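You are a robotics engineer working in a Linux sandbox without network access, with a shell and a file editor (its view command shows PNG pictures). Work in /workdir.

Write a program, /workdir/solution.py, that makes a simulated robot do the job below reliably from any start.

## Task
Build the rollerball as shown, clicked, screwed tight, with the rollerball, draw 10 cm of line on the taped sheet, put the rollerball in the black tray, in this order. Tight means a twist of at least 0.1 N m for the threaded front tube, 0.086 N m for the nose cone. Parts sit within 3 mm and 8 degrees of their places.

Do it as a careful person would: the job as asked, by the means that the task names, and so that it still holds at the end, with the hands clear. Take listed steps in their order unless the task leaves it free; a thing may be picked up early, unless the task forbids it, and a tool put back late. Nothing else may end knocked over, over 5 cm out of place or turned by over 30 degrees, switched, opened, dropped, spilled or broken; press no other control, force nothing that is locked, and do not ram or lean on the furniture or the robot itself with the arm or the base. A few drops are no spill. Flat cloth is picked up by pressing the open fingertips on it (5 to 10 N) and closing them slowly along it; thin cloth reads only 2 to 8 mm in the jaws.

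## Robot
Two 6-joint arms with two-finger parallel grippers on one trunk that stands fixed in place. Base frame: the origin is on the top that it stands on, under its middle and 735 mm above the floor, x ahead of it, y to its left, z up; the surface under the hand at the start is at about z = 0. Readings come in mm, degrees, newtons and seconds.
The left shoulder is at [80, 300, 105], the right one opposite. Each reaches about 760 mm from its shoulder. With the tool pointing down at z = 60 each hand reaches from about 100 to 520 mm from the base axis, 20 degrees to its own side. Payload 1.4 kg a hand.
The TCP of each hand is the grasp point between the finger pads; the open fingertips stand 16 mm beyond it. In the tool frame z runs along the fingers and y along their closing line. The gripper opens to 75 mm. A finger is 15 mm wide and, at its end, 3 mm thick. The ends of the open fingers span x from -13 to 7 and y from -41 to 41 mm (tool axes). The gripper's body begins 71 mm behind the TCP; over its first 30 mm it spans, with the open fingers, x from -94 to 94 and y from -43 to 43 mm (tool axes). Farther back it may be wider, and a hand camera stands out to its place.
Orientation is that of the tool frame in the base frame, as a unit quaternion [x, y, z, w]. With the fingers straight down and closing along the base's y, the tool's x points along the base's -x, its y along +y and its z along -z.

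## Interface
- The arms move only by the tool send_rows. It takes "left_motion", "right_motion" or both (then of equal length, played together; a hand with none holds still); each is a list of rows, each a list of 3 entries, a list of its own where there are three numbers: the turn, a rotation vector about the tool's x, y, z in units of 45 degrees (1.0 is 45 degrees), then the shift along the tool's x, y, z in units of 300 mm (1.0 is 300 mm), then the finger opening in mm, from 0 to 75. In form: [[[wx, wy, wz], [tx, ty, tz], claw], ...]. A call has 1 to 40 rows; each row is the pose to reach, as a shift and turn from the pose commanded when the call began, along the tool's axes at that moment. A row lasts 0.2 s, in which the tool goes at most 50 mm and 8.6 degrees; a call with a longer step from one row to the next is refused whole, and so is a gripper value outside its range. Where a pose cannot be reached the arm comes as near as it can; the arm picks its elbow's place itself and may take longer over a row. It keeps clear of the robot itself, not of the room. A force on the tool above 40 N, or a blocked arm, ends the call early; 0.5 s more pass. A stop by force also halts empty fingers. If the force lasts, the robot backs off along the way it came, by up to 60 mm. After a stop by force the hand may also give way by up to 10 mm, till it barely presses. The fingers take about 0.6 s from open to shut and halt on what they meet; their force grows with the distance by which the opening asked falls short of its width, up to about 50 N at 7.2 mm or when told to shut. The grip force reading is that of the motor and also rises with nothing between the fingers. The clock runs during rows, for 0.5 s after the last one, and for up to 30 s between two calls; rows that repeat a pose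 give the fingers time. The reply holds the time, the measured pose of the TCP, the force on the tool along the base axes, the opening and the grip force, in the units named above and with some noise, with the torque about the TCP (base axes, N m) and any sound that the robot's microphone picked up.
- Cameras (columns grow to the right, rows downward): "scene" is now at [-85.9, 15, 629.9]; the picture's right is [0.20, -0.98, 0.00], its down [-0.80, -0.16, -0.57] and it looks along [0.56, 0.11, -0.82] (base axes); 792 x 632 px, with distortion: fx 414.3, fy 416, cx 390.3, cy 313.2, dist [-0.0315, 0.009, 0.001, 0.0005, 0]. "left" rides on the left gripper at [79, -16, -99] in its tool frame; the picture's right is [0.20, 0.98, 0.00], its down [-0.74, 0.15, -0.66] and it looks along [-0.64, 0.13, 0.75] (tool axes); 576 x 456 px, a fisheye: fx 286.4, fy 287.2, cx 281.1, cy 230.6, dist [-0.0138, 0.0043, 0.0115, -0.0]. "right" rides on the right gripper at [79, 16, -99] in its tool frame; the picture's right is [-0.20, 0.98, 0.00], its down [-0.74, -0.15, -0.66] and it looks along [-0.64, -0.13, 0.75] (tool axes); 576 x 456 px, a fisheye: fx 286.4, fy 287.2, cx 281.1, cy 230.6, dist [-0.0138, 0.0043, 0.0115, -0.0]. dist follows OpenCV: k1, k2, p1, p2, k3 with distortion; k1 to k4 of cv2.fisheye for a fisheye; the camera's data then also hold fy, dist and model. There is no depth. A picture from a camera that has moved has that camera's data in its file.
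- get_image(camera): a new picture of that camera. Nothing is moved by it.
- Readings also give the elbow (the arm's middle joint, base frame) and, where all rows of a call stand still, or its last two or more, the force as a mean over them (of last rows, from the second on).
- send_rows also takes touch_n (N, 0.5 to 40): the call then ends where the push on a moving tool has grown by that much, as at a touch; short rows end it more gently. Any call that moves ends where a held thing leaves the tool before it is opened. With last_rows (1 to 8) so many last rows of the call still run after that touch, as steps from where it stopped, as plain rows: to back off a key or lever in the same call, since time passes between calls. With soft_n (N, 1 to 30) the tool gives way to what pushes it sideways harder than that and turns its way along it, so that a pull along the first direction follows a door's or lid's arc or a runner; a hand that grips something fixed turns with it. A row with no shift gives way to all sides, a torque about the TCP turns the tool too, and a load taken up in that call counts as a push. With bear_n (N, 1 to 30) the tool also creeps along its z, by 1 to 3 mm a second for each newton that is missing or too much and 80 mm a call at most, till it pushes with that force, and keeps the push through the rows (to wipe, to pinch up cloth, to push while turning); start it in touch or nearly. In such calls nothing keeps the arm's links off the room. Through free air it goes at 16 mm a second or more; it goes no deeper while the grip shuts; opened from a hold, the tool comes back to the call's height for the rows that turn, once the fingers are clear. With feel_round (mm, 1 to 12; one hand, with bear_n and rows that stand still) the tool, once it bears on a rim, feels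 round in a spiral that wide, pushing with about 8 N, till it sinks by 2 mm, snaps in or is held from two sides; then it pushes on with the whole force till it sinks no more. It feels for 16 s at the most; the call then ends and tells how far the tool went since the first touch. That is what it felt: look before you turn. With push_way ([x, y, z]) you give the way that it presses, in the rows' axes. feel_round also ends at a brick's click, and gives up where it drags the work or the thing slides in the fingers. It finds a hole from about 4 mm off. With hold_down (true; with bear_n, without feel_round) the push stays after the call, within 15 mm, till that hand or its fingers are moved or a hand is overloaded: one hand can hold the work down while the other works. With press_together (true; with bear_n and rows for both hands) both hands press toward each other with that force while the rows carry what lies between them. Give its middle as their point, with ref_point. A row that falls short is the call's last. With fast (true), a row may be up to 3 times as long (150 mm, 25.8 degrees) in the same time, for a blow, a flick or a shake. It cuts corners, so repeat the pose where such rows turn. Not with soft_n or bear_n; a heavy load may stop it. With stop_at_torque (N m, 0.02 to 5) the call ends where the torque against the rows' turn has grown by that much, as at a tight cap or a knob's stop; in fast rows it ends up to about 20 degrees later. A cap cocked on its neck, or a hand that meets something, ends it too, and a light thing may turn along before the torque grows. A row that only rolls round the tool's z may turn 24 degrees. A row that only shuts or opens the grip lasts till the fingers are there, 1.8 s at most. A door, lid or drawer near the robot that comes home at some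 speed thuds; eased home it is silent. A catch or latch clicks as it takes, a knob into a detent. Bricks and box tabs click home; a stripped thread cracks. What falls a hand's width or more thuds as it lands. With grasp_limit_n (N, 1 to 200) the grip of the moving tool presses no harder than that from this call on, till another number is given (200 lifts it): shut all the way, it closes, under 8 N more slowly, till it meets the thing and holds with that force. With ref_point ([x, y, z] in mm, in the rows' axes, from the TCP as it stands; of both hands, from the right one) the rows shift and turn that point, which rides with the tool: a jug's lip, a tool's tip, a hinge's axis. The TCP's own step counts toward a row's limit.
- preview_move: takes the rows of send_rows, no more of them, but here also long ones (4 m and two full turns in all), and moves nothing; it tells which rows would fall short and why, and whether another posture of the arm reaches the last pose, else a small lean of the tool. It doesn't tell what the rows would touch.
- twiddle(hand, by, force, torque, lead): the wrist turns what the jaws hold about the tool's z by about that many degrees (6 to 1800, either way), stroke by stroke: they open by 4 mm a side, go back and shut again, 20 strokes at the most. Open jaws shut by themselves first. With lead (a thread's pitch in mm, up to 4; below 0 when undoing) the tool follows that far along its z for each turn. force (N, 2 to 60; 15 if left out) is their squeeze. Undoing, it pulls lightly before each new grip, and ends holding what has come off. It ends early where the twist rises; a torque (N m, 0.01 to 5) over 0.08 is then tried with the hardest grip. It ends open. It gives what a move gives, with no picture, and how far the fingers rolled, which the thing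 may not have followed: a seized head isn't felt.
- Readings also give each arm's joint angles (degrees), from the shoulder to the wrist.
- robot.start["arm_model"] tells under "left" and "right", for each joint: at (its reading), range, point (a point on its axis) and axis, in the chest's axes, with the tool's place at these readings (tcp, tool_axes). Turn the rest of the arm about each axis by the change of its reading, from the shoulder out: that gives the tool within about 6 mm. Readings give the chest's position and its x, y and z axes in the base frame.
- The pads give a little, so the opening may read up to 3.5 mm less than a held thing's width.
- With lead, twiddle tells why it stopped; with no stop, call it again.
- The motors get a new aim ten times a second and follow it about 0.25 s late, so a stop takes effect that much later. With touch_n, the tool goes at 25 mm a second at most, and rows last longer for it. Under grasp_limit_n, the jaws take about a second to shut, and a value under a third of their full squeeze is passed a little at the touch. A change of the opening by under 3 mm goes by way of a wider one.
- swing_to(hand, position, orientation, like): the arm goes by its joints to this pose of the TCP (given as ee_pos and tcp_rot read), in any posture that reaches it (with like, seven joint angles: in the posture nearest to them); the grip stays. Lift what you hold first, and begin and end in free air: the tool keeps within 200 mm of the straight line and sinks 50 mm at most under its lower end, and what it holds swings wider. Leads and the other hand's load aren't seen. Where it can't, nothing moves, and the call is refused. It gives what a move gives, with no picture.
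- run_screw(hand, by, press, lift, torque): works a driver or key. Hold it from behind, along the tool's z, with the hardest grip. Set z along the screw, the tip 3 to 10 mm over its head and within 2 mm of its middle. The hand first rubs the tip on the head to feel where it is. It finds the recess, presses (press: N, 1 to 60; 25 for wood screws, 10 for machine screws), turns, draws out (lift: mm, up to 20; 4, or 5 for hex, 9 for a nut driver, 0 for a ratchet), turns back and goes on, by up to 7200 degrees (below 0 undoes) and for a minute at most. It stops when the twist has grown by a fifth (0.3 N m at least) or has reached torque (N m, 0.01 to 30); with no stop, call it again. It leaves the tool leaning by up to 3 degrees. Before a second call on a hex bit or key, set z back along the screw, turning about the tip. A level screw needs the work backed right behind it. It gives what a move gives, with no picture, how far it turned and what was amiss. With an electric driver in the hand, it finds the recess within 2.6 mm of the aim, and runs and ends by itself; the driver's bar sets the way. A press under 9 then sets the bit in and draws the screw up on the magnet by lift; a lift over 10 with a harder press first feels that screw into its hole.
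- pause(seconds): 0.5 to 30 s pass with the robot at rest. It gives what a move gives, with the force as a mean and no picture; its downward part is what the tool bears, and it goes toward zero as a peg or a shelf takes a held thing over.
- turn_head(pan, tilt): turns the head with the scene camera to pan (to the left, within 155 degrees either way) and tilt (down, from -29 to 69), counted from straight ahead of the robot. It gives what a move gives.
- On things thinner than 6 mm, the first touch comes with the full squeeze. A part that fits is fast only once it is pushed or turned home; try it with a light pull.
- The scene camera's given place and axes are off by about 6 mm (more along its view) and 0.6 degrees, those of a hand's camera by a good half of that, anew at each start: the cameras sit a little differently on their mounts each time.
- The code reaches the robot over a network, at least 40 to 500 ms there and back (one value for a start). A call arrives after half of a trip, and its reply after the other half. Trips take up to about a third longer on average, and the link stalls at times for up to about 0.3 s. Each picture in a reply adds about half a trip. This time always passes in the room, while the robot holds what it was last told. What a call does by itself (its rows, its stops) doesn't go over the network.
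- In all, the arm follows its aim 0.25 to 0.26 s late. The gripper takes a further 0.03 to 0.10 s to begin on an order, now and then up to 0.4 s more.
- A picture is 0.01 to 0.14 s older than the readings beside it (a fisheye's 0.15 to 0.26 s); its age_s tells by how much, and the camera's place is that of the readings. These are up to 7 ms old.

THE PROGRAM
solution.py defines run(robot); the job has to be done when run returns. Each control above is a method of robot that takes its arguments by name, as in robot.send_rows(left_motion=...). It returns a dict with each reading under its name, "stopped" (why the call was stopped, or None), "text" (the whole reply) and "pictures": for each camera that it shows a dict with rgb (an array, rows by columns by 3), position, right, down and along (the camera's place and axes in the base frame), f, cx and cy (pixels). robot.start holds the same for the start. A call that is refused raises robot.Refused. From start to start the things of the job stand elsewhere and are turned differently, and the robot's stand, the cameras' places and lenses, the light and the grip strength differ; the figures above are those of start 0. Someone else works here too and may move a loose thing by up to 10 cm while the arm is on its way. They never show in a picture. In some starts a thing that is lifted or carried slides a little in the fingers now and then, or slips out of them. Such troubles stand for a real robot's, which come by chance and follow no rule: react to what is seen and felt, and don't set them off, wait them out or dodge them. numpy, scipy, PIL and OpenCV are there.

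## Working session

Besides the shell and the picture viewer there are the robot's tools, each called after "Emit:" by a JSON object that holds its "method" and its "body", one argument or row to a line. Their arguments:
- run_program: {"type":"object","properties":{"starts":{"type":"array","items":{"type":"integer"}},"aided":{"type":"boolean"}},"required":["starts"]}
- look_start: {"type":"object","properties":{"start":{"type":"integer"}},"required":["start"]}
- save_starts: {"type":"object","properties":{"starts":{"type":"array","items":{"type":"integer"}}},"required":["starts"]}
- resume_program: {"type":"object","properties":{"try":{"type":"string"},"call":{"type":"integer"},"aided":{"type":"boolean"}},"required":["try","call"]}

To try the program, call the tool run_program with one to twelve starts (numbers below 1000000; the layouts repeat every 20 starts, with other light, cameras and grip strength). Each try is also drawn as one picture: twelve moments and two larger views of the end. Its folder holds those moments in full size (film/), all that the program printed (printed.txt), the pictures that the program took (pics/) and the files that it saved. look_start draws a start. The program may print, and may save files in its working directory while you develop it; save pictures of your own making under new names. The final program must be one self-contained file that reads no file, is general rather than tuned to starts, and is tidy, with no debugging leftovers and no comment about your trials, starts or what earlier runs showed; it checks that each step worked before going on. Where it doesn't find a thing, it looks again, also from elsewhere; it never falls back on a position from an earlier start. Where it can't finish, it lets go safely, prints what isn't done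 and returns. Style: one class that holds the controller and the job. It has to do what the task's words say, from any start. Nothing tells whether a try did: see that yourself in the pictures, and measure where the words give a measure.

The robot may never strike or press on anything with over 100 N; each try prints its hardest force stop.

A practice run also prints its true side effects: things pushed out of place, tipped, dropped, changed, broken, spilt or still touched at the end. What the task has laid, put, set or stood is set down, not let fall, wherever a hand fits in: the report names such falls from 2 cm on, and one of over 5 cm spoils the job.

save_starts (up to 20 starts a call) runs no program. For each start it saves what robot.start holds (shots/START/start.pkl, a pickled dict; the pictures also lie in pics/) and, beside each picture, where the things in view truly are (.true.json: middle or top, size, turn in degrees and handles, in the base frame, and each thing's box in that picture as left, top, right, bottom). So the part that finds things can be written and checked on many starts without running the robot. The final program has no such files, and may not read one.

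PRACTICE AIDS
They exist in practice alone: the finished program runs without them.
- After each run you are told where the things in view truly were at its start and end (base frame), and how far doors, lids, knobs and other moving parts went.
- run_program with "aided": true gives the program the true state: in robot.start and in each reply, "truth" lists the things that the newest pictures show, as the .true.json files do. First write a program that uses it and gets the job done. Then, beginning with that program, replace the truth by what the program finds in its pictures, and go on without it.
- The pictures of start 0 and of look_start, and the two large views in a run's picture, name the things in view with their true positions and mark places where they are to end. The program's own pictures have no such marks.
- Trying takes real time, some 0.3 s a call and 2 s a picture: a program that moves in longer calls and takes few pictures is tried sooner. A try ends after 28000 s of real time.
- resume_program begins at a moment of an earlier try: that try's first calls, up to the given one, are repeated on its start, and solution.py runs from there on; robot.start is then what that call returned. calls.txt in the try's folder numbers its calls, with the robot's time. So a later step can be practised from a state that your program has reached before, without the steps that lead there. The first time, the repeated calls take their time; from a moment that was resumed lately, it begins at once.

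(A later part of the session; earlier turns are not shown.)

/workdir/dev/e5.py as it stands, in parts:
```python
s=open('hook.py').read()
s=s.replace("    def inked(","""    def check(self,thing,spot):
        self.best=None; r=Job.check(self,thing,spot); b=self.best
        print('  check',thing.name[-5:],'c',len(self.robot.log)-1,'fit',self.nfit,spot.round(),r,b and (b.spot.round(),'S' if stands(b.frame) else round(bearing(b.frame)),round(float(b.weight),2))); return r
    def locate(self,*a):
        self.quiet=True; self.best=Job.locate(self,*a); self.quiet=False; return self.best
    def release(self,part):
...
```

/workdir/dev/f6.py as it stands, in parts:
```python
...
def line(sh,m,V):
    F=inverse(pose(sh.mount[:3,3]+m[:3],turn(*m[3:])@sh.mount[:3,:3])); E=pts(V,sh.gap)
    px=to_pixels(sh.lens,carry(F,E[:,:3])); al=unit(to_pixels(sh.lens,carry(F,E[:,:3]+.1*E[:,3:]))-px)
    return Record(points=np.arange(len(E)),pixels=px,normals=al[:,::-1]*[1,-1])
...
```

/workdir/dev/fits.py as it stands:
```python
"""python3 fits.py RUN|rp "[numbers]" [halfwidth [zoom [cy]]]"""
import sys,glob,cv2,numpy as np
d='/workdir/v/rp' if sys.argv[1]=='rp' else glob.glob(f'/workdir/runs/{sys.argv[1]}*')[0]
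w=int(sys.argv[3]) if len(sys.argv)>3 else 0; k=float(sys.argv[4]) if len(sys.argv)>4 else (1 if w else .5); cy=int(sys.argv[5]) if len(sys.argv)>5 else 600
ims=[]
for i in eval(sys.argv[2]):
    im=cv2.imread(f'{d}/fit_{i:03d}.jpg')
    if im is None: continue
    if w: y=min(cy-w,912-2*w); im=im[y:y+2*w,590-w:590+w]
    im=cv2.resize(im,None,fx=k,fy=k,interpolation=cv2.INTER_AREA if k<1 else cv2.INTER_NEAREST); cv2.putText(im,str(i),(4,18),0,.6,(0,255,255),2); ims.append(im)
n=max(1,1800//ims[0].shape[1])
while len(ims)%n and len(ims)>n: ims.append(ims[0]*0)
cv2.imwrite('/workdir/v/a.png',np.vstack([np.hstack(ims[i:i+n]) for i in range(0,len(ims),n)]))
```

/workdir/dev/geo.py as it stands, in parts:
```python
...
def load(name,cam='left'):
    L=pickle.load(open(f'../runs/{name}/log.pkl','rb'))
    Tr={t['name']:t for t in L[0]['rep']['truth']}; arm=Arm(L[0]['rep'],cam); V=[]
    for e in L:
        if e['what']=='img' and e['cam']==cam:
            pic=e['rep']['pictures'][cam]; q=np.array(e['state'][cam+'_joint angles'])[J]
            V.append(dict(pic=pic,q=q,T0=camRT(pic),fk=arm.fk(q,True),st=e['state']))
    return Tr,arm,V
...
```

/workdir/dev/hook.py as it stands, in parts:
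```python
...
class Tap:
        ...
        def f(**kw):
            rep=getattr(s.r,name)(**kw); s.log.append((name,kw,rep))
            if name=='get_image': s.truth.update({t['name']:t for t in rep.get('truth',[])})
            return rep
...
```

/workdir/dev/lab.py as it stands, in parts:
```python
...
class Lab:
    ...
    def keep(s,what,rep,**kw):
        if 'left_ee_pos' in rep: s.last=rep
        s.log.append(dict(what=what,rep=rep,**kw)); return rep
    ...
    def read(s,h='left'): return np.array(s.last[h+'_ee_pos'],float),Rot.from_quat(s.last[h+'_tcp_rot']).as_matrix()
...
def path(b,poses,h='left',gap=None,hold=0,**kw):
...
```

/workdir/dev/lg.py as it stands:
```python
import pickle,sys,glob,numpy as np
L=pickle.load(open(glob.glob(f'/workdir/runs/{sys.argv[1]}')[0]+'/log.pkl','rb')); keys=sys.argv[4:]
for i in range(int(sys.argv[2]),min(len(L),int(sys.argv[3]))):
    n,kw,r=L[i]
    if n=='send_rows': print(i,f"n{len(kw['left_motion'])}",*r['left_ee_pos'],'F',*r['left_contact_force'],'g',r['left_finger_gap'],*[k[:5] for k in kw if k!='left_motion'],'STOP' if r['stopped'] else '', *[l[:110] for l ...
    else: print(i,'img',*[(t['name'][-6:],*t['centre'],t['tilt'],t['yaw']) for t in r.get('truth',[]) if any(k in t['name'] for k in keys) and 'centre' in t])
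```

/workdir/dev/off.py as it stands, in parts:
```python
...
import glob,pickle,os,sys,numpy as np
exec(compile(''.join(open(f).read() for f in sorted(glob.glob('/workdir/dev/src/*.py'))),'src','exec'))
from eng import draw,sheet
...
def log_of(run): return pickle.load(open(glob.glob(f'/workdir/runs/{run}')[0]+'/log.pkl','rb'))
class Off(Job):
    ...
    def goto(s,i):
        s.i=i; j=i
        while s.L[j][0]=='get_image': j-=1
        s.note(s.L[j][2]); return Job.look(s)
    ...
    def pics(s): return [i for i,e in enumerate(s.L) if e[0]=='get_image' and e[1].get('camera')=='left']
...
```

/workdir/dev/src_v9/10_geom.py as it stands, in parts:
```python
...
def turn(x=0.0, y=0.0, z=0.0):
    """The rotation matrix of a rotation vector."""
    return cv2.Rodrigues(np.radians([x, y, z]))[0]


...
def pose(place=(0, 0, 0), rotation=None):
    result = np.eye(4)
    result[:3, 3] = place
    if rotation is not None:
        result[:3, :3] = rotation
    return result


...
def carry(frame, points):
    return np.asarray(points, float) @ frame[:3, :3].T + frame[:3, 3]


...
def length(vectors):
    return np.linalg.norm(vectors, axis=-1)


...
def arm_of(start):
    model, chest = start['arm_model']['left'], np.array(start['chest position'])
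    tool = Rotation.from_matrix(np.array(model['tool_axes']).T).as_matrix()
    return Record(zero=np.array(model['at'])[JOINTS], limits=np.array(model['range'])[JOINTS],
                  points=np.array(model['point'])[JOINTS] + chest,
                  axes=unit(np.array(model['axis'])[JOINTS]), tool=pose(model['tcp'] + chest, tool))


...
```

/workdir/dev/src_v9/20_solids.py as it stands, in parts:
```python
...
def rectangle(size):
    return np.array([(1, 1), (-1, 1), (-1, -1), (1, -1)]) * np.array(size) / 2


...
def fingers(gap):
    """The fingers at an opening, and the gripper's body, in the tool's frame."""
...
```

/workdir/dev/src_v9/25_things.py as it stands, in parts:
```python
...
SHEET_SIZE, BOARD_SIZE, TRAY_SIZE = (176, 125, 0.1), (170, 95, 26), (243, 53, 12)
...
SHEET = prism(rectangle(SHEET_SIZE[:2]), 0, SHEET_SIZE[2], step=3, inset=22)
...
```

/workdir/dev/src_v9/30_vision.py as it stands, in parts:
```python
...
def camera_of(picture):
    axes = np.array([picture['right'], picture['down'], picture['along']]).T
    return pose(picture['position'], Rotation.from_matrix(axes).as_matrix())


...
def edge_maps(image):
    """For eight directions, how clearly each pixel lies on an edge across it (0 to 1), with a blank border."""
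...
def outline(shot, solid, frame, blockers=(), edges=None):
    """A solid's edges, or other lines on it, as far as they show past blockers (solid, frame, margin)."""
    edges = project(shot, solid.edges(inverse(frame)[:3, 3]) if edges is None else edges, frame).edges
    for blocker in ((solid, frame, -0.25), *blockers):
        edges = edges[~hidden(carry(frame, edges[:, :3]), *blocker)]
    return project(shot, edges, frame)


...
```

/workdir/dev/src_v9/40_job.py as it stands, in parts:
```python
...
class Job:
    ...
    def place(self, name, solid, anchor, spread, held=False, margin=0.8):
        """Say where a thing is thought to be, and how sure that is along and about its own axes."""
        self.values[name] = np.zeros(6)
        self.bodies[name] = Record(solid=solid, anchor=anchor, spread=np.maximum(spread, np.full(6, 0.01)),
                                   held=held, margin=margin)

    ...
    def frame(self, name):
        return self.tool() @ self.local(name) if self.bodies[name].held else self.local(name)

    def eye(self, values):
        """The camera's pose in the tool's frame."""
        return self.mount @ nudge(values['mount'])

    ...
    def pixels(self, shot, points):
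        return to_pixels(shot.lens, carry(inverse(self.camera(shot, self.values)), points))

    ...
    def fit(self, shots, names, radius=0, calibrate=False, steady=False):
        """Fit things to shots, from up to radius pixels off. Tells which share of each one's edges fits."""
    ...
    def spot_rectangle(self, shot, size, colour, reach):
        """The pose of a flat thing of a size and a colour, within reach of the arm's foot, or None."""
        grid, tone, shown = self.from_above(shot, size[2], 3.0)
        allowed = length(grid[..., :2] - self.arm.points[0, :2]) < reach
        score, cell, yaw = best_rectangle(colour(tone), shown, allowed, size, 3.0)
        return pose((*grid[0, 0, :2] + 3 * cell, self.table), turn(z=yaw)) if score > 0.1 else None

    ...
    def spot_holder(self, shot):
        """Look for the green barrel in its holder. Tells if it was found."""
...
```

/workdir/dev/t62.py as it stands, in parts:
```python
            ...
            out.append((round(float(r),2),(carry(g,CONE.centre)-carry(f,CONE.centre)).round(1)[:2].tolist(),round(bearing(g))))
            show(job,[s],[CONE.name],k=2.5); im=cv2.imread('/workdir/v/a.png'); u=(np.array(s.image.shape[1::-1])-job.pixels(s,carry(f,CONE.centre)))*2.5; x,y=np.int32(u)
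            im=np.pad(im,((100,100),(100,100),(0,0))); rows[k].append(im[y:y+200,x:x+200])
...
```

View /workdir/runs/042_start846/film.png

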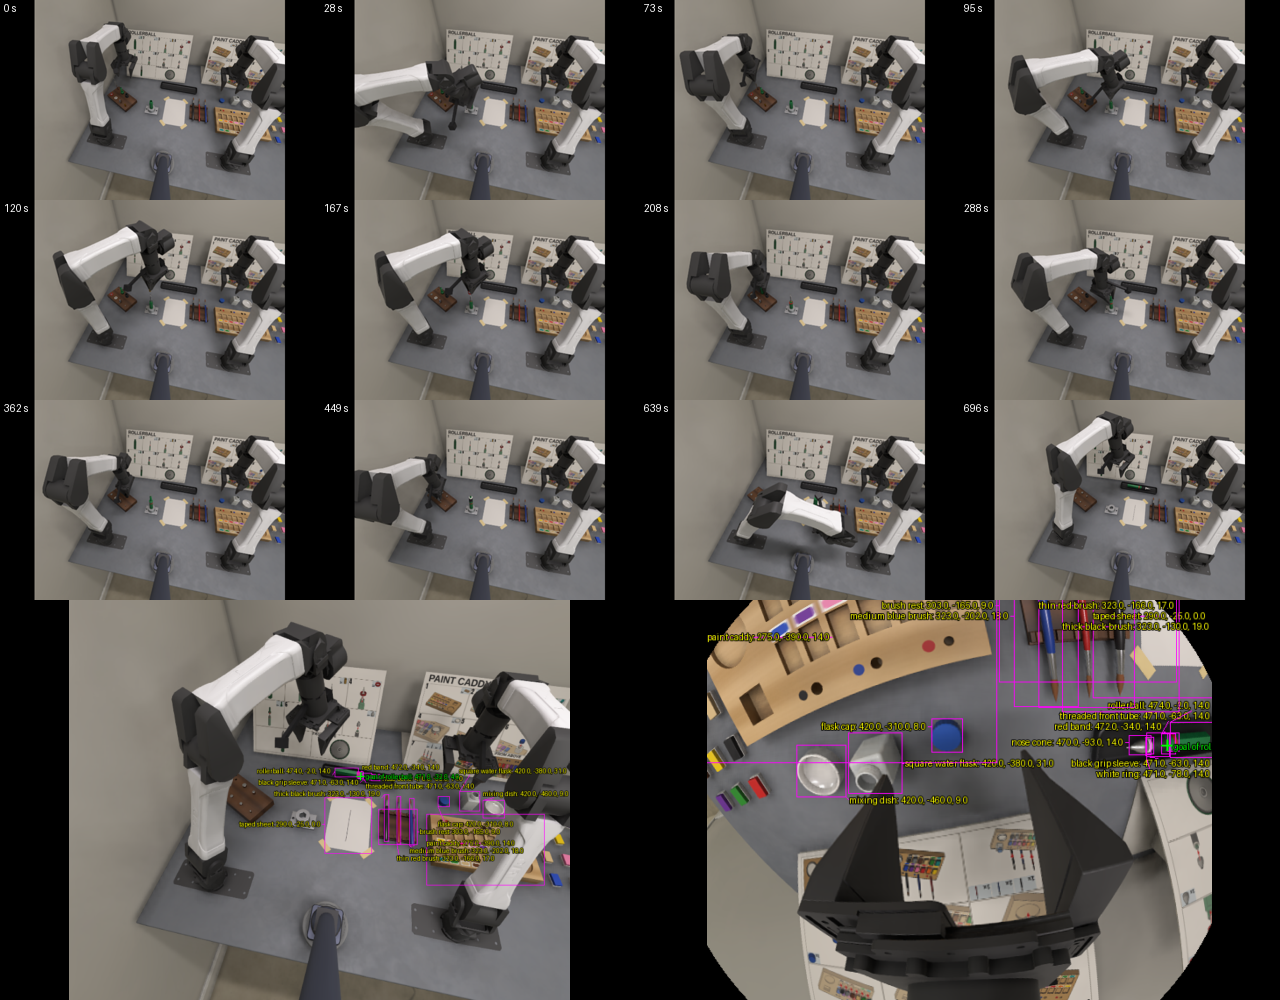

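```bash
cd /workdir/dev; cat > lines.py <<'E'
"""python3 lines.py RUN: rectifies the sheet in the last pictures of each try and measures the ink, with the sheet as the scale"""
import sys,glob,json,cv2,numpy as np,re
K=3
def rectify(f):
    im=cv2.imread(f); c=json.load(open(f[:-3]+'json'))
    R=np.array([c['right'],c['down'],c['along']]); p=np.array(c['position'])
    def px(P):
        q=(P-p)@R.T; r=np.hypot(q[...,0],q[...,1])+1e-9; t=np.arctan2(r,q[...,2]); d=c['dist']
        td=t*(1+d[0]*t**2+d[1]*t**4+d[2]*t**6+d[3]*t**8)
        return np.float32(c['f']*td*q[...,0]/r+c['cx']),np.float32(c['fy']*td*q[...,1]/r+c['cy'])
    xs,ys=np.arange(80,480,1.),np.arange(-180,380,1.)
    G=np.stack(np.broadcast_arrays(xs[None,:],ys[:,None],0.),-1)
    top=cv2.remap(im,*px(G),cv2.INTER_LINEAR); g=cv2.GaussianBlur(top.min(2),(0,0),1)
    best=None
    for fr in (.9,.8,.7,.6,.5):
        m=cv2.morphologyEx(np.uint8(g>fr*np.percentile(g,97)),cv2.MORPH_CLOSE,np.ones((5,5)))
        m=cv2.morphologyEx(m,cv2.MORPH_OPEN,np.ones((7,7)))
        for ct in cv2.findContours(m,cv2.RETR_EXTERNAL,cv2.CHAIN_APPROX_NONE)[0]:
            if not 12000<cv2.contourArea(ct)<30000: continue
            box=cv2.boxPoints(cv2.minAreaRect(ct)); pts=ct[:,0].astype(float); ls=[]; n=0
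            for a,b in zip(box,np.roll(box,-1,0)):
                u=(b-a)/np.linalg.norm(b-a); s=(pts-a)@u/np.linalg.norm(b-a); o=np.abs((pts-a)@[-u[1],u[0]])
                q=pts[(s>.2)&(s<.8)&(o<14)]
                if len(q)<25: break
                vx,vy,x,y=cv2.fitLine(np.float32(q),cv2.DIST_HUBER,0,.01,.01)[:,0]; l=np.array([-vy,vx,vy*x-vx*y]); ls.append(l)
                n+=(np.abs(q@l[:2]+l[2])<1).sum()
            if len(ls)<4: continue
            C=np.array([np.cross(ls[k-1],ls[k]) for k in range(4)]); C=C[:,:2]/C[:,2:]
            C=C[np.argsort(np.arctan2(*(C-C.mean(0)).T[::-1]))]; s=np.linalg.norm(C-np.roll(C,-1,0),axis=1)
            if np.abs(s/[176,125,176,125]-1).max()>.14: continue
            if best is None or n>best[0]: best=n,C
    if best is None: return 0,None
    H=cv2.getPerspectiveTransform(np.float32([[0,0],[176,0],[176,125],[0,125]]),np.float32(best[1]))
    U=np.float32(np.stack(np.meshgrid(np.arange(0,176,1/K),np.arange(0,125,1/K)),-1)); W=cv2.perspectiveTransform(U,H)
    return best[0],cv2.remap(im,*px(np.dstack([W[...,0]+xs[0],W[...,1]+ys[0],0*W[...,0]])),cv2.INTER_CUBIC)
def ink(im):
    g=cv2.blur(im.mean(2),(3,1)); v=np.zeros_like(g); v[8:-8]=np.minimum(g[:-16],g[16:])-g[8:-8]
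    m=np.uint8(v>.09*np.median(g)); m[:36]=m[-36:]=0; m[:,:12]=m[:,-12:]=0
    n,lab,st,_=cv2.connectedComponentsWithStats(m); keep=np.isin(lab,[k for k in range(1,n) if st[k,2]>15 and st[k,4]<10*st[k,2]])
    rows=cv2.connectedComponents(cv2.dilate(np.uint8(keep.any(1))[:,None],np.ones((9,1))))
    return [round(keep[rows[1][:,0]==k].any(0).sum()/K) for k in range(1,rows[0])]
out=[]
for d in sorted(glob.glob(f'/workdir/runs/{sys.argv[1]}_start*')):
    fs=sorted(glob.glob(d+'/pics/*_left.png'),key=lambda f:int(re.findall(r'(\d+)_left',f)[0]))[-5:]
    c=[(n,im,ink(im)) for n,im in map(rectify,fs) if n]
    c.sort(key=lambda e:-e[0]-1000*(sum(e[2])>50))
    im=c[0][1] if c else np.zeros((125*K,176*K,3),np.uint8); print(d.split('start')[1],[e[2] for e in c])
    im=cv2.resize(im,(352,250),interpolation=cv2.INTER_AREA)
    for k in range(0,176,10): cv2.line(im,(2*k,240 if k%50 else 230),(2*k,250),(0,0,255),1)
    cv2.putText(im,f"{d.split('start')[1]} {c and c[0][2]}",(70,20),0,.6,(255,0,0),2); out.append(im)
while len(out)%4: out.append(out[0]*0)
cv2.imwrite('/workdir/v/a.png',np.vstack([np.hstack(out[i:i+4]) for i in range(0,len(out),4)]))
E
timeout 300 python3 lines.py 042
```

```text
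846 []
864 []
865 [[140]]
867 [[11]]
868 [[141], []]
870 []
873 []
876 []
878 [[141], [66]]
879 [[115]]
893 []
899 [[114]]
```

View /workdir/v/a.png

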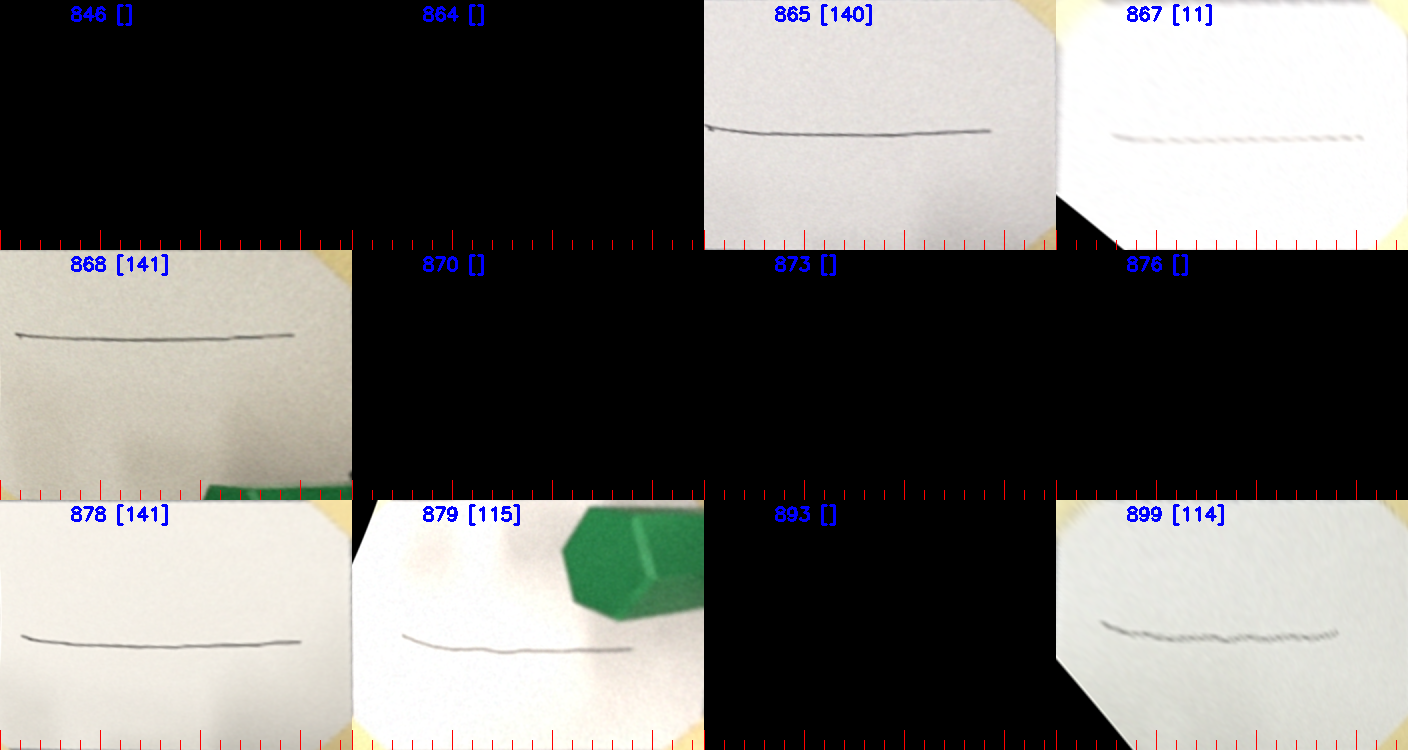

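```bash
cd /workdir/runs/042_start846; ls pics/*.png | tail -8; ls -la film/11*; python3 -c "
import cv2; print(cv2.imread('film/11_696s.png').shape)"
```

```text
pics/393_left.png
pics/403_left.png
pics/412_left.png
pics/414_left.png
pics/424_left.png
pics/426_left.png
pics/429_left.png
pics/448_left.png
-rw-r--r-- 1 agent agent 196343 Jan  1  1970 film/11_696s.png
(400, 640, 3)
```

```bash
cd /workdir/dev; grep -n "def camera_of" -A6 src/*.py; cat > lines.py <<'E'
"""python3 lines.py RUN: rectifies the sheet in the last pictures of each try and measures the ink, with the sheet as the scale"""
import sys,glob,json,re
exec(compile(''.join(open(f).read() for f in sorted(glob.glob('/workdir/dev/src/*.py'))),'src','exec'))
K=3
class One(Job):
    def __init__(s,f):
        c=json.load(open(f[:-3]+'json')); c['rgb']=cv2.imread(f)[...,::-1]; s.cam=camera_of(c); im=c['rgb'].astype(np.float32)
        s.shot=Record(name='shot',lens=c,image=im,maps=edge_maps(im),gap=17); s.values={'mount':np.zeros(6),'shot':np.zeros(6)}; s.bodies={}; s.table=0.
        s.mount=MOUNT; s.arm=Record(points=np.array([[80,300,0.]])); s.place('fingers',fingers(17),np.eye(4),0,held=True)
    def camera(s,shot,values): return s.cam
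MOUNT=pose((79,-16,-99),np.array([[.2,.98,0],[-.74,.15,-.66],[-.64,.13,.75]]).T)
def rectify(f):
    j=One(f); fr=j.spot_rectangle(j.shot,SHEET_SIZE,lambda tone:np.clip(tone.light,-.1,.6),450)
    if fr is None: return 0,None
    j.place('sheet',SHEET,fr,(30,30,15,4,4,10))
    for r in (22,12,6,3): sh=j.fit([j.shot],['sheet'],radius=r,steady=True)['sheet']
    fr=j.frame('sheet'); n=len(j.outline(j.shot,'sheet').points)
    if fr[0,0]<0: fr=fr@pose(rotation=turn(z=180))
    U=np.stack(np.broadcast_arrays(np.arange(-96,96,1/K)[None],np.arange(-70,70,1/K)[:,None],0.),-1); p=np.float32(j.pixels(j.shot,carry(fr,U)))
    return sh*n*(sh>.5)*min(1,length(p[210,100]-p[210,470])/200),cv2.remap(cv2.imread(f),p[...,0],p[...,1],cv2.INTER_CUBIC)
def ink(im):
    g=cv2.blur(im.mean(2),(3,1)); v=np.zeros_like(g); v[8:-8]=np.minimum(g[:-16],g[16:])-g[8:-8]
    m=np.uint8(v>.07*np.median(g)); m[:55]=m[-55:]=0; m[:,:36]=m[:,-36:]=0
    n,lab,st,_=cv2.connectedComponentsWithStats(m); keep=np.isin(lab,[k for k in range(1,n) if st[k,2]>15 and st[k,4]<10*st[k,2]])
    rows=cv2.connectedComponents(cv2.dilate(np.uint8(keep.any(1))[:,None],np.ones((9,1))))
    return [v for v in (round(keep[rows[1][:,0]==k].any(0).sum()/K) for k in range(1,rows[0])) if v>15]
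out=[]
for d in sorted(glob.glob(f'/workdir/runs/{sys.argv[1]}_start*')):
    fs=sorted(glob.glob(d+'/pics/*_left.png'),key=lambda f:int(re.findall(r'(\d+)_left',f)[0]))[-5:]
    c=[(n,im,ink(im)) for n,im in map(rectify,fs) if n]
    c.sort(key=lambda e:-e[0]-1000*(sum(e[2])>50))
    im=c[0][1] if c else np.zeros((125*K,176*K,3),np.uint8); print(d.split('start')[1],[e[2] for e in c])
    im=cv2.resize(im,(384,280),interpolation=cv2.INTER_AREA); cv2.rectangle(im,(16,15),(368,265),(0,0,255),1)
    for k in range(0,176,10): cv2.line(im,(16+2*k,255 if k%50 else 245),(16+2*k,265),(0,0,255),1)
    cv2.putText(im,f"{d.split('start')[1]} {c and c[0][2]}",(90,40),0,.6,(255,0,0),2); out.append(im)
while len(out)%4: out.append(out[0]*0)
cv2.imwrite('/workdir/v/a.png',np.vstack([np.hstack(out[i:i+4]) for i in range(0,len(out),4)]))
E
timeout 500 python3 lines.py 042
```

```text
src/30_vision.py:32:def camera_of(picture):
src/30_vision.py-33-    axes = np.array([picture['right'], picture['down'], picture['along']]).T
src/30_vision.py-34-    return pose(picture['position'], Rotation.from_matrix(axes).as_matrix())
src/30_vision.py-35-
src/30_vision.py-36-
src/30_vision.py-37-def sample(image, pixels):
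src/30_vision.py-38-    """An image's values between its pixels."""
846 [[99], [28]]
864 [[129, 105], [50, 94], [], []]
865 []
867 [[57], []]
868 [[137], []]
870 [[117], [25, 44], [121]]
873 [[126], [120], []]
876 [[19, 17]]
878 [[127], [116], [20]]
879 [[114]]
893 [[104], []]
899 [[118], [100], [105], [19]]
```

View /workdir/v/a.png

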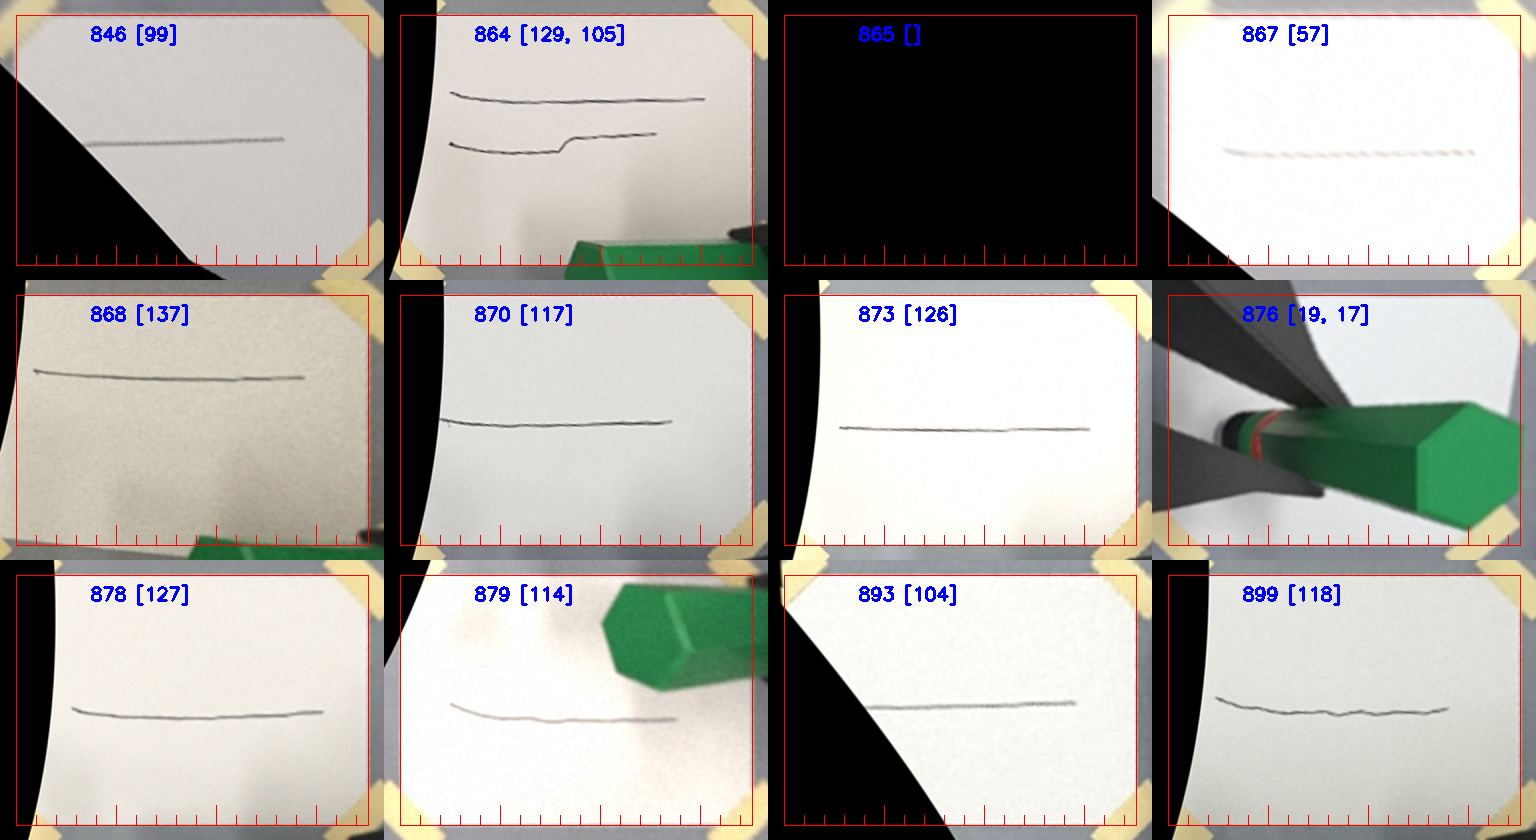

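```bash
cd /workdir/dev; head -20 /workdir/runs/042_start879/out.txt; python3 lg.py 042_start879 0 34; python3 fits.py 042_start879 "range(1,13)"
```

```text
  fit2 c5 holder 0.35 slack [ 0.02  0.13  0.12  0.09 -0.05  0.  ]
  fit3 c11 holder 0.35 slack [ 0.01 -0.3  -0.23 -0.12 -0.07  0.02]
  fit4 c13 holder 0.35 slack [ 0.01 -0.67 -0.48 -0.28 -0.09  0.05]
Trouble: the barrel was not found.
  held efill c 54 fit 24 [22.9  0.  85.2] 16.8 4.5 [-7.2 -3.9 76.9]
  held efill c 56 fit 25 [23.   0.  84.6] 16.8 4.5 [-0.8  1.4 66.3]
  held efill c 59 fit 26 [22.9  0.  85.3] 16.0 4.5 [ 1.2 -0.2 63.6]
  held efill c 62 fit 27 [23.2  0.  84.6] 16.8 4.5 [-1.3 -0.  66.1]
  held efill c 64 fit 28 [23.4  0.  84.9] 17.2 4.5 [-0.7 -0.2 64.5]
  fit29 c73 sheet 1.00 holder 0.84 rollerball 0.60 refill 0.22 slack [ 0.06 -0.03 -0.21  0.2   0.    0.09]
  held efill c 73 fit 29 [20.   0.  87.8] 15.8 4.5 [ 4.   1.2 -1.9]
  held eight c 88 fit 34 [ 5.8  0.  25.9] 12.5 8.4 [ 0.8 -1.4 89.4]
  held eight c 92 fit 35 [ 5.8  0.  25.9] 11.9 8.4 [-1.  -0.8 77.6]
  held eight c 95 fit 36 [ 5.9  0.  25.8] 12.3 8.4 [ 0.   0.  76.5]
  fit37 c106 sheet 1.00 holder 0.82 rollerball 0.67 weight 0.00 slack [ 0.04 -0.01 -0.11  0.08 -0.04  0.08]
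  held eight c 106 fit 37 [ 4.  0. 28.] 12.5 8.4 [ 3.2  1.3 -2.6]
  held  band c 122 fit 42 [-0.2  0.  19.6] 12.0 19.5 [ 0.9 -1.5 93.9]
  held  band c 126 fit 43 [-0.2  0.  19.6] 12.1 19.5 [-0.1  0.4 84.7]
  held  band c 130 fit 44 [ 0.4  0.  18.9] 13.1 19.5 [-1.1 -0.4 21.8]
  held  band c 132 fit 45 [ 0.3  0.  19.1] 13.2 19.5 [ 0.8 -0.2 18.9]
0 img
1 n4 145.5 558.2 194.6 F -0.7 -1.4 -1.8 g 75.0 
2 n16 248.8 127.9 192.8 F -1.2 0.7 -1.2 g 75.0 
3 img
4 n5 283.4 25.2 182.5 F -1.3 2.0 -0.9 g 75.0 
5 img
6 n3 241.7 84.5 185.5 F 0.6 -2.6 1.1 g 75.0 
7 img
8 n4 343.9 88.7 183.6 F -2.1 1.7 -1.8 g 75.0 
9 img
10 n8 240.3 -77.5 180.1 F 3.0 -5.8 2.6 g 75.0 
11 img
12 n4 296.9 -153.2 179.8 F -1.6 4.1 -1.9 g 75.0 
13 img
14 n2 297.4 -153.3 194.4 F -1.4 2.1 -0.7 g 75.0 
15 n17 218.9 279.4 194.3 F 0.4 -0.2 0.4 g 75.0 
16 img
17 n4 272.4 240.0 150.3 F -1.8 1.1 -1.0 g 75.0 
18 img
19 n13 292.3 247.3 111.8 F -0.3 0.5 0.6 g 50.1 
20 img
21 n6 291.0 228.6 112.2 F 1.7 -0.6 0.9 g 24.9 
22 img
23 n23 267.5 215.1 123.1 F 2.5 -0.9 1.1 g 24.9 
24 n4 278.8 210.1 131.1 F 1.5 0.5 -0.2 g 24.9 
25 img
26 n6 226.8 312.0 160.2 F 1.1 -0.8 1.0 g 50.1 
27 img
28 n9 271.3 361.9 159.7 F -1.0 -0.3 -1.7 g 75.0 
29 img
30 n23 245.8 355.2 159.8 F 0.7 0.9 0.7 g 19.5 
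31 n15 269.9 362.4 159.5 F 0.4 1.2 1.0 g 19.5 
32 img
33 n12 269.5 361.5 161.1 F -0.8 -1.1 -1.1 g 34.5 
```

View /workdir/v/a.png

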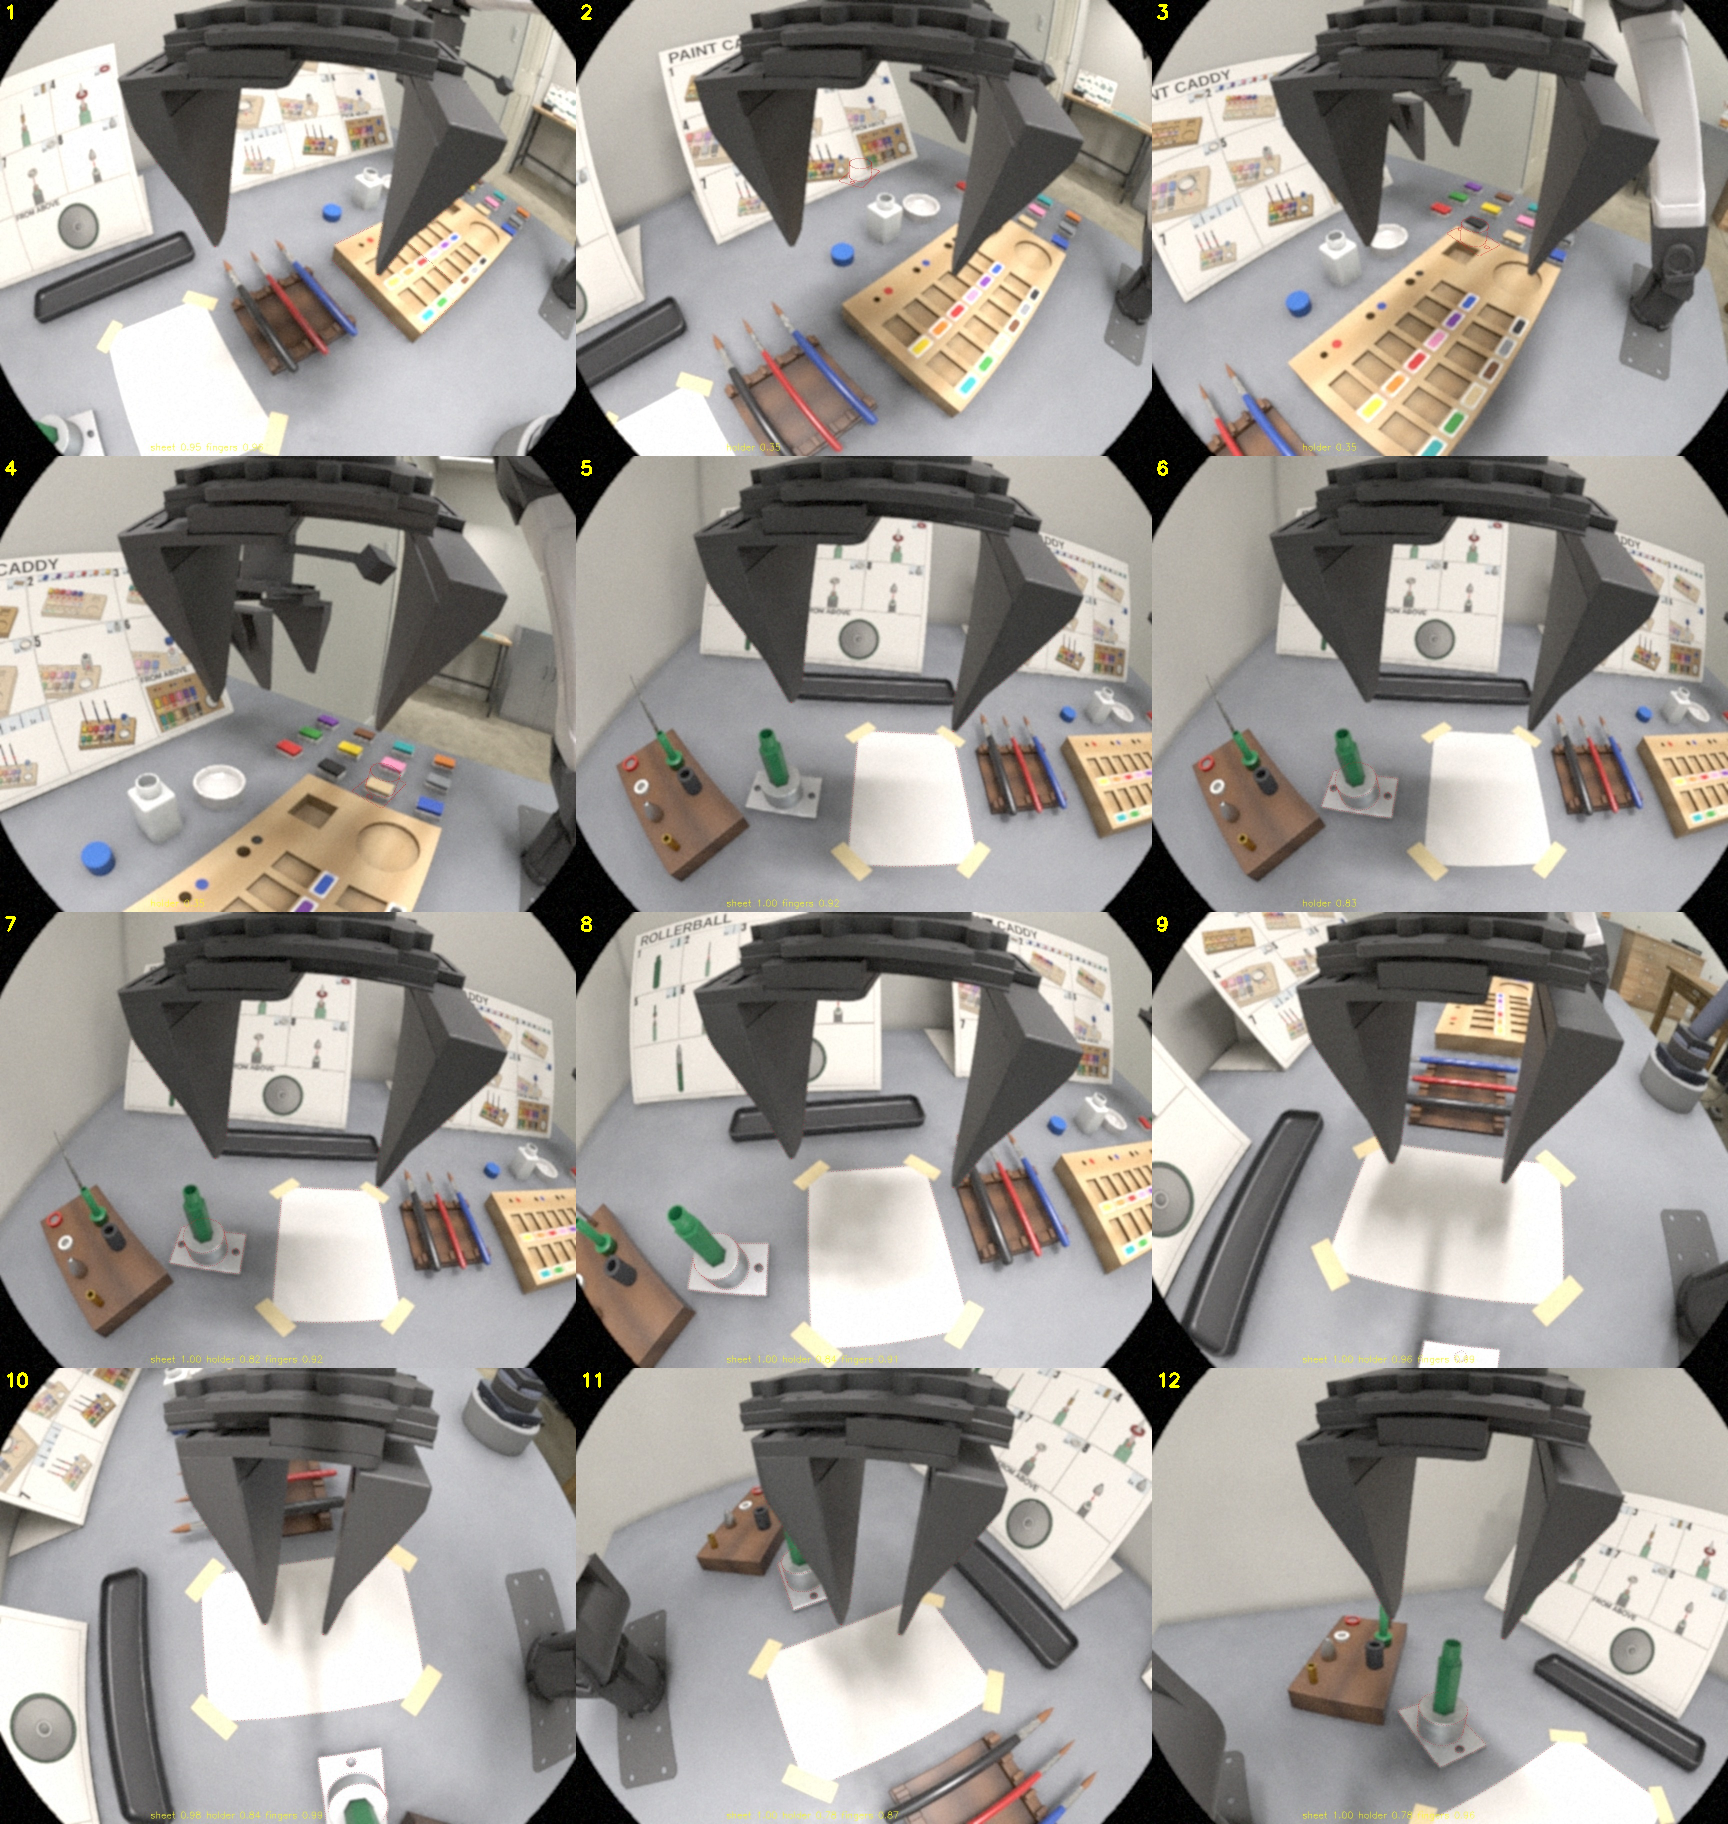

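```bash
cd /workdir/dev; grep -n "def tones" -A14 src/*.py; grep -n "def best_rectangle" -A22 src/*.py; cat > t65.py <<'E'
from off import *
import sys
rows=[]
for d in sorted(glob.glob('/workdir/runs/04[012]_start*')+glob.glob('/workdir/runs/03[5-9]_start*')):
    run=os.path.basename(d)
    c=f'/tmp/first_{run}.pkl'
    if not os.path.exists(c):
        if not os.path.exists(d+'/log.pkl'): continue
        L=log_of(run); P=[i for i,e in enumerate(L) if e[0]=='get_image'][:3]
        if not P or P[0]>4: continue
        pickle.dump(L[:P[-1]+1],open(c,'wb'))
E
timeout 550 python3 t65.py; ls /tmp/first_* | wc -l
```

```text
src/35_search.py:28:def tones(colours, table):
src/35_search.py-29-    """How bright, how red and how green colours are beside the table's, as logarithms."""
src/35_search.py-30-    red, green, blue = np.moveaxis(np.log((colours + 8) / (table + 8)), -1, 0)
src/35_search.py-31-    return Record(light=(red + green + blue) / 3, warm=red - blue, green=green - (red + blue) / 2)
src/35_search.py-32-
src/35_search.py-33-
src/35_search.py-34-def strangeness(tone, thing):
src/35_search.py-35-    """How far tones are from a thing's colour, in usual spreads."""
src/35_search.py-36-    return length((np.stack([tone.light, tone.warm, tone.green], -1) - thing.colour) / (0.5, 0.3, 0.12))
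src/35_search.py-37-
src/35_search.py-38-
src/35_search.py-39-def clutter(shot, pixels):
src/35_search.py-40-    """How full of edges a shot is just around some pixels (0 to 1)."""
src/35_search.py-41-    hull = cv2.convexHull(np.round(pixels).astype(np.int32) + BORDER)
src/35_search.py-42-    ring = np.zeros(shot.maps.shape[1:], np.uint8)
src/35_search.py:1:def best_rectangle(feature, shown, allowed, size, step):
src/35_search.py-2-    """The rectangle, with its middle in an allowed cell, in which a feature stands out most on all sides.
src/35_search.py-3-
src/35_search.py-4-    Tells by how much it stands out, its cell and its heading.
src/35_search.py-5-    """
src/35_search.py-6-    best, side = (0.0, np.zeros(2), 0.0), int(length(np.array(shown.shape)))
src/35_search.py-7-    planes = np.stack([feature * shown, shown], -1).astype(np.float32)
src/35_search.py-8-    rows, columns = (int(extent / step / 2) for extent in size[:2])
src/35_search.py-9-    for yaw in range(0, 180, 3):
src/35_search.py-10-        warp = cv2.getRotationMatrix2D((shown.shape[1] / 2, shown.shape[0] / 2), -yaw, 1)
src/35_search.py-11-        warp[:, 2] += (side - np.array(shown.shape[::-1])) / 2
src/35_search.py-12-        upright = cv2.warpAffine(planes, warp, (side, side))
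src/35_search.py-13-        contrasts = []
src/35_search.py-14-        for axis, half, strip in ((0, rows, (2 * columns - 1, 5)), (1, columns, (5, 2 * rows - 1))):
src/35_search.py-15-            total, cover = np.moveaxis(cv2.blur(upright, strip), -1, 0)
src/35_search.py-16-            mean = np.where(cover > 0.3, total / np.maximum(cover, 0.3), np.nan)
src/35_search.py-17-            contrasts += [np.roll(mean, way * (half - 3), axis) - np.roll(mean, way * (half + 3), axis)
src/35_search.py-18-                          for way in (-1, 1)]
src/35_search.py-19-        contrasts = np.nan_to_num(contrasts, nan=0.05)
src/35_search.py-20-        score = (contrasts.mean(0) + contrasts.min(0)) / 2
src/35_search.py-21-        score *= cv2.warpAffine(allowed.astype(np.uint8), warp, (side, side))
src/35_search.py-22-        if score.max() > best[0]:
src/35_search.py-23-            row, column = np.unravel_index(score.argmax(), score.shape)
82
```

```bash
cd /workdir/dev; cat > t66.py <<'E'
from off import *
import sys
for c in sorted(glob.glob('/tmp/first_*.pkl')):
    L=pickle.load(open(c,'rb')); job=Off(L); shot=job.goto(job.pics()[0]); run=c[11:-4].replace('_start','_'); st=int(run.split('_')[1])
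    out=[]
    for nm,col in (('old',lambda tone: np.clip(tone.light,-.1,.6)),('new',lambda tone: np.clip(tone.light-np.abs(tone.warm),-.1,.6))):
        job.values.update(offsets=np.zeros(6), sag=np.zeros(3), mount=np.zeros(6)); job.bodies.pop('sheet',None); job.slack=job.values[shot.name]=np.zeros(6)
        fr=job.spot_rectangle(shot,SHEET_SIZE,col,450)
        if fr is None: out.append('None'); continue
        if out and out[0]!='None' and length(fr[:2,3]-last[:2,3])<5: out.append('same'); continue
        last=fr
        job.place('sheet',SHEET,fr,(30,30,1.5,0,0,10)); s=job.fit([shot],['sheet','fingers'],radius=22,calibrate=True)['sheet']
        out.append(f"{job.frame('sheet')[:2,3].round()} {s:.2f} n{len(job.outline(shot,'sheet').points)}")
    h=''
    if 'sheet' in job.bodies:
        fit=job.fit; got=[]
        job.fit=lambda *a,**k: got.append(r:=fit(*a,**k)) or r
        job.spot_holder(shot); h=[round(float(g['holder']),2) for g in got]
    print(run,st%20,*out,h,sep='|')
E
timeout 580 python3 t66.py
```

```text
036_402|2|[301.  29.] 1.00 n142|same|
036_404|4|[294.  80.] 1.00 n142|[295.  80.] 1.00 n142|[0.85]
036_409|9|[298.  29.] 1.00 n139|same|
036_413|13|[258. -22.] 1.00 n142|same|
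036_500|0|[282.  19.] 1.00 n131|same|
036_501|1|[295.  25.] 1.00 n140|same|
036_507|7|[234. -23.] 1.00 n129|same|
036_510|10|[298.  83.] 1.00 n142|same|
036_512|12|[244. -17.] 0.99 n132|same|
036_516|16|[298. -14.] 1.00 n132|same|
036_518|18|[300.  74.] 1.00 n142|same|
036_519|19|[288. 226.] 1.00 n119|same|
037_600|0|[282.  18.] 1.00 n130|same|
037_601|1|[294.  27.] 1.00 n137|same|
037_603|3|[290.  29.] 1.00 n131|[289.  29.] 1.00 n131|[0.81]
037_605|5|[285.  26.] 1.00 n130|same|
037_606|6|[296. -20.] 1.00 n130|same|
037_608|8|[245. -23.] 1.00 n134|same|
037_613|13|[259. -22.] 1.00 n139|same|
037_614|14|[284.  24.] 1.00 n133|same|
037_617|17|[298.  31.] 1.00 n135|same|
037_619|19|[288. 226.] 1.00 n115|[288. 226.] 1.00 n115|[]
038_702|2|[300.  29.] 1.00 n142|same|
038_704|4|[294.  80.] 1.00 n142|same|
038_706|6|[297. -22.] 1.00 n130|same|
038_707|7|[233. -24.] 0.99 n128|same|
038_708|8|[246. -22.] 1.00 n133|same|
038_709|9|[298.  29.] 1.00 n137|same|
038_710|10|[297.  83.] 1.00 n142|same|
038_712|12|[243. -17.] 1.00 n130|same|
038_713|13|[258. -20.] 1.00 n140|same|
038_716|16|[297. -15.] 1.00 n132|same|
038_718|18|[300.  75.] 1.00 n142|same|
038_719|19|[287. 227.] 1.00 n112|same|
039_800|0|[282.  19.] 1.00 n132|same|
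039_801|1|[295.  26.] 1.00 n139|same|
039_803|3|[290.  29.] 1.00 n130|same|
039_805|5|[285.  25.] 1.00 n129|same|
039_806|6|[296. -21.] 1.00 n124|same|
039_807|7|[234. -24.] 1.00 n130|same|
039_811|11|[276.  24.] 1.00 n127|same|
039_814|14|[284.  24.] 1.00 n133|same|
039_815|15|[304.  31.] 1.00 n142|same|
039_817|17|[297.  31.] 1.00 n136|same|
039_818|18|[299.  76.] 1.00 n142|same|
039_819|19|[289. 226.] 1.00 n121|[289. 226.] 1.00 n121|[]
040_820|0|[283.  20.] 1.00 n132|same|
040_824|4|[294.  79.] 1.00 n142|same|
040_825|5|[285.  25.] 1.00 n129|same|
040_826|6|[297. -21.] 1.00 n130|same|
040_827|7|[234. -24.] 1.00 n128|same|
040_830|10|[299.  83.] 1.00 n142|same|
040_832|12|[242. -17.] 1.00 n129|same|
040_833|13|[259. -22.] 1.00 n140|same|
040_836|16|[300. -17.] 1.00 n133|same|
040_837|17|[298.  31.] 1.00 n135|same|
040_838|18|[299.  75.] 1.00 n142|same|
040_839|19|[289. 226.] 1.00 n115|[289. 226.] 1.00 n115|[]
041_840|0|[282.  19.] 1.00 n131|same|
041_841|1|[295.  25.] 1.00 n138|same|
041_842|2|[300.  29.] 1.00 n142|same|
041_843|3|[289.  30.] 1.00 n131|same|
041_844|4|[295.  79.] 1.00 n142|[295.  79.] 1.00 n142|[0.86]
041_846|6|[295. -22.] 1.00 n128|same|
041_848|8|[246. -22.] 1.00 n135|same|
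041_849|9|[293.  28.] 1.00 n135|same|
041_851|11|[278.  22.] 1.00 n130|same|
041_853|13|[257. -21.] 1.00 n137|same|
041_855|15|[301.  33.] 1.00 n142|same|
041_857|17|[297.  31.] 1.00 n137|same|
042_846|6|[296. -22.] 1.00 n128|same|
042_864|4|[294.  79.] 1.00 n142|[294.  79.] 1.00 n142|[0.87]
042_865|5|[285.  25.] 1.00 n129|same|
042_867|7|[234. -22.] 1.00 n127|same|
042_868|8|[245. -22.] 1.00 n131|same|
042_870|10|[297.  83.] 1.00 n142|same|
042_873|13|[259. -21.] 1.00 n142|same|
042_876|16|[299. -16.] 1.00 n129|same|
042_878|18|[299.  76.] 1.00 n142|same|
042_879|19|[295. -71.] 0.95 n129|[287. 225.] 1.00 n114|[]
042_893|13|[257. -21.] 1.00 n140|same|
042_899|19|[287. 226.] 1.00 n113|[288. 225.] 1.00 n113|[]
```

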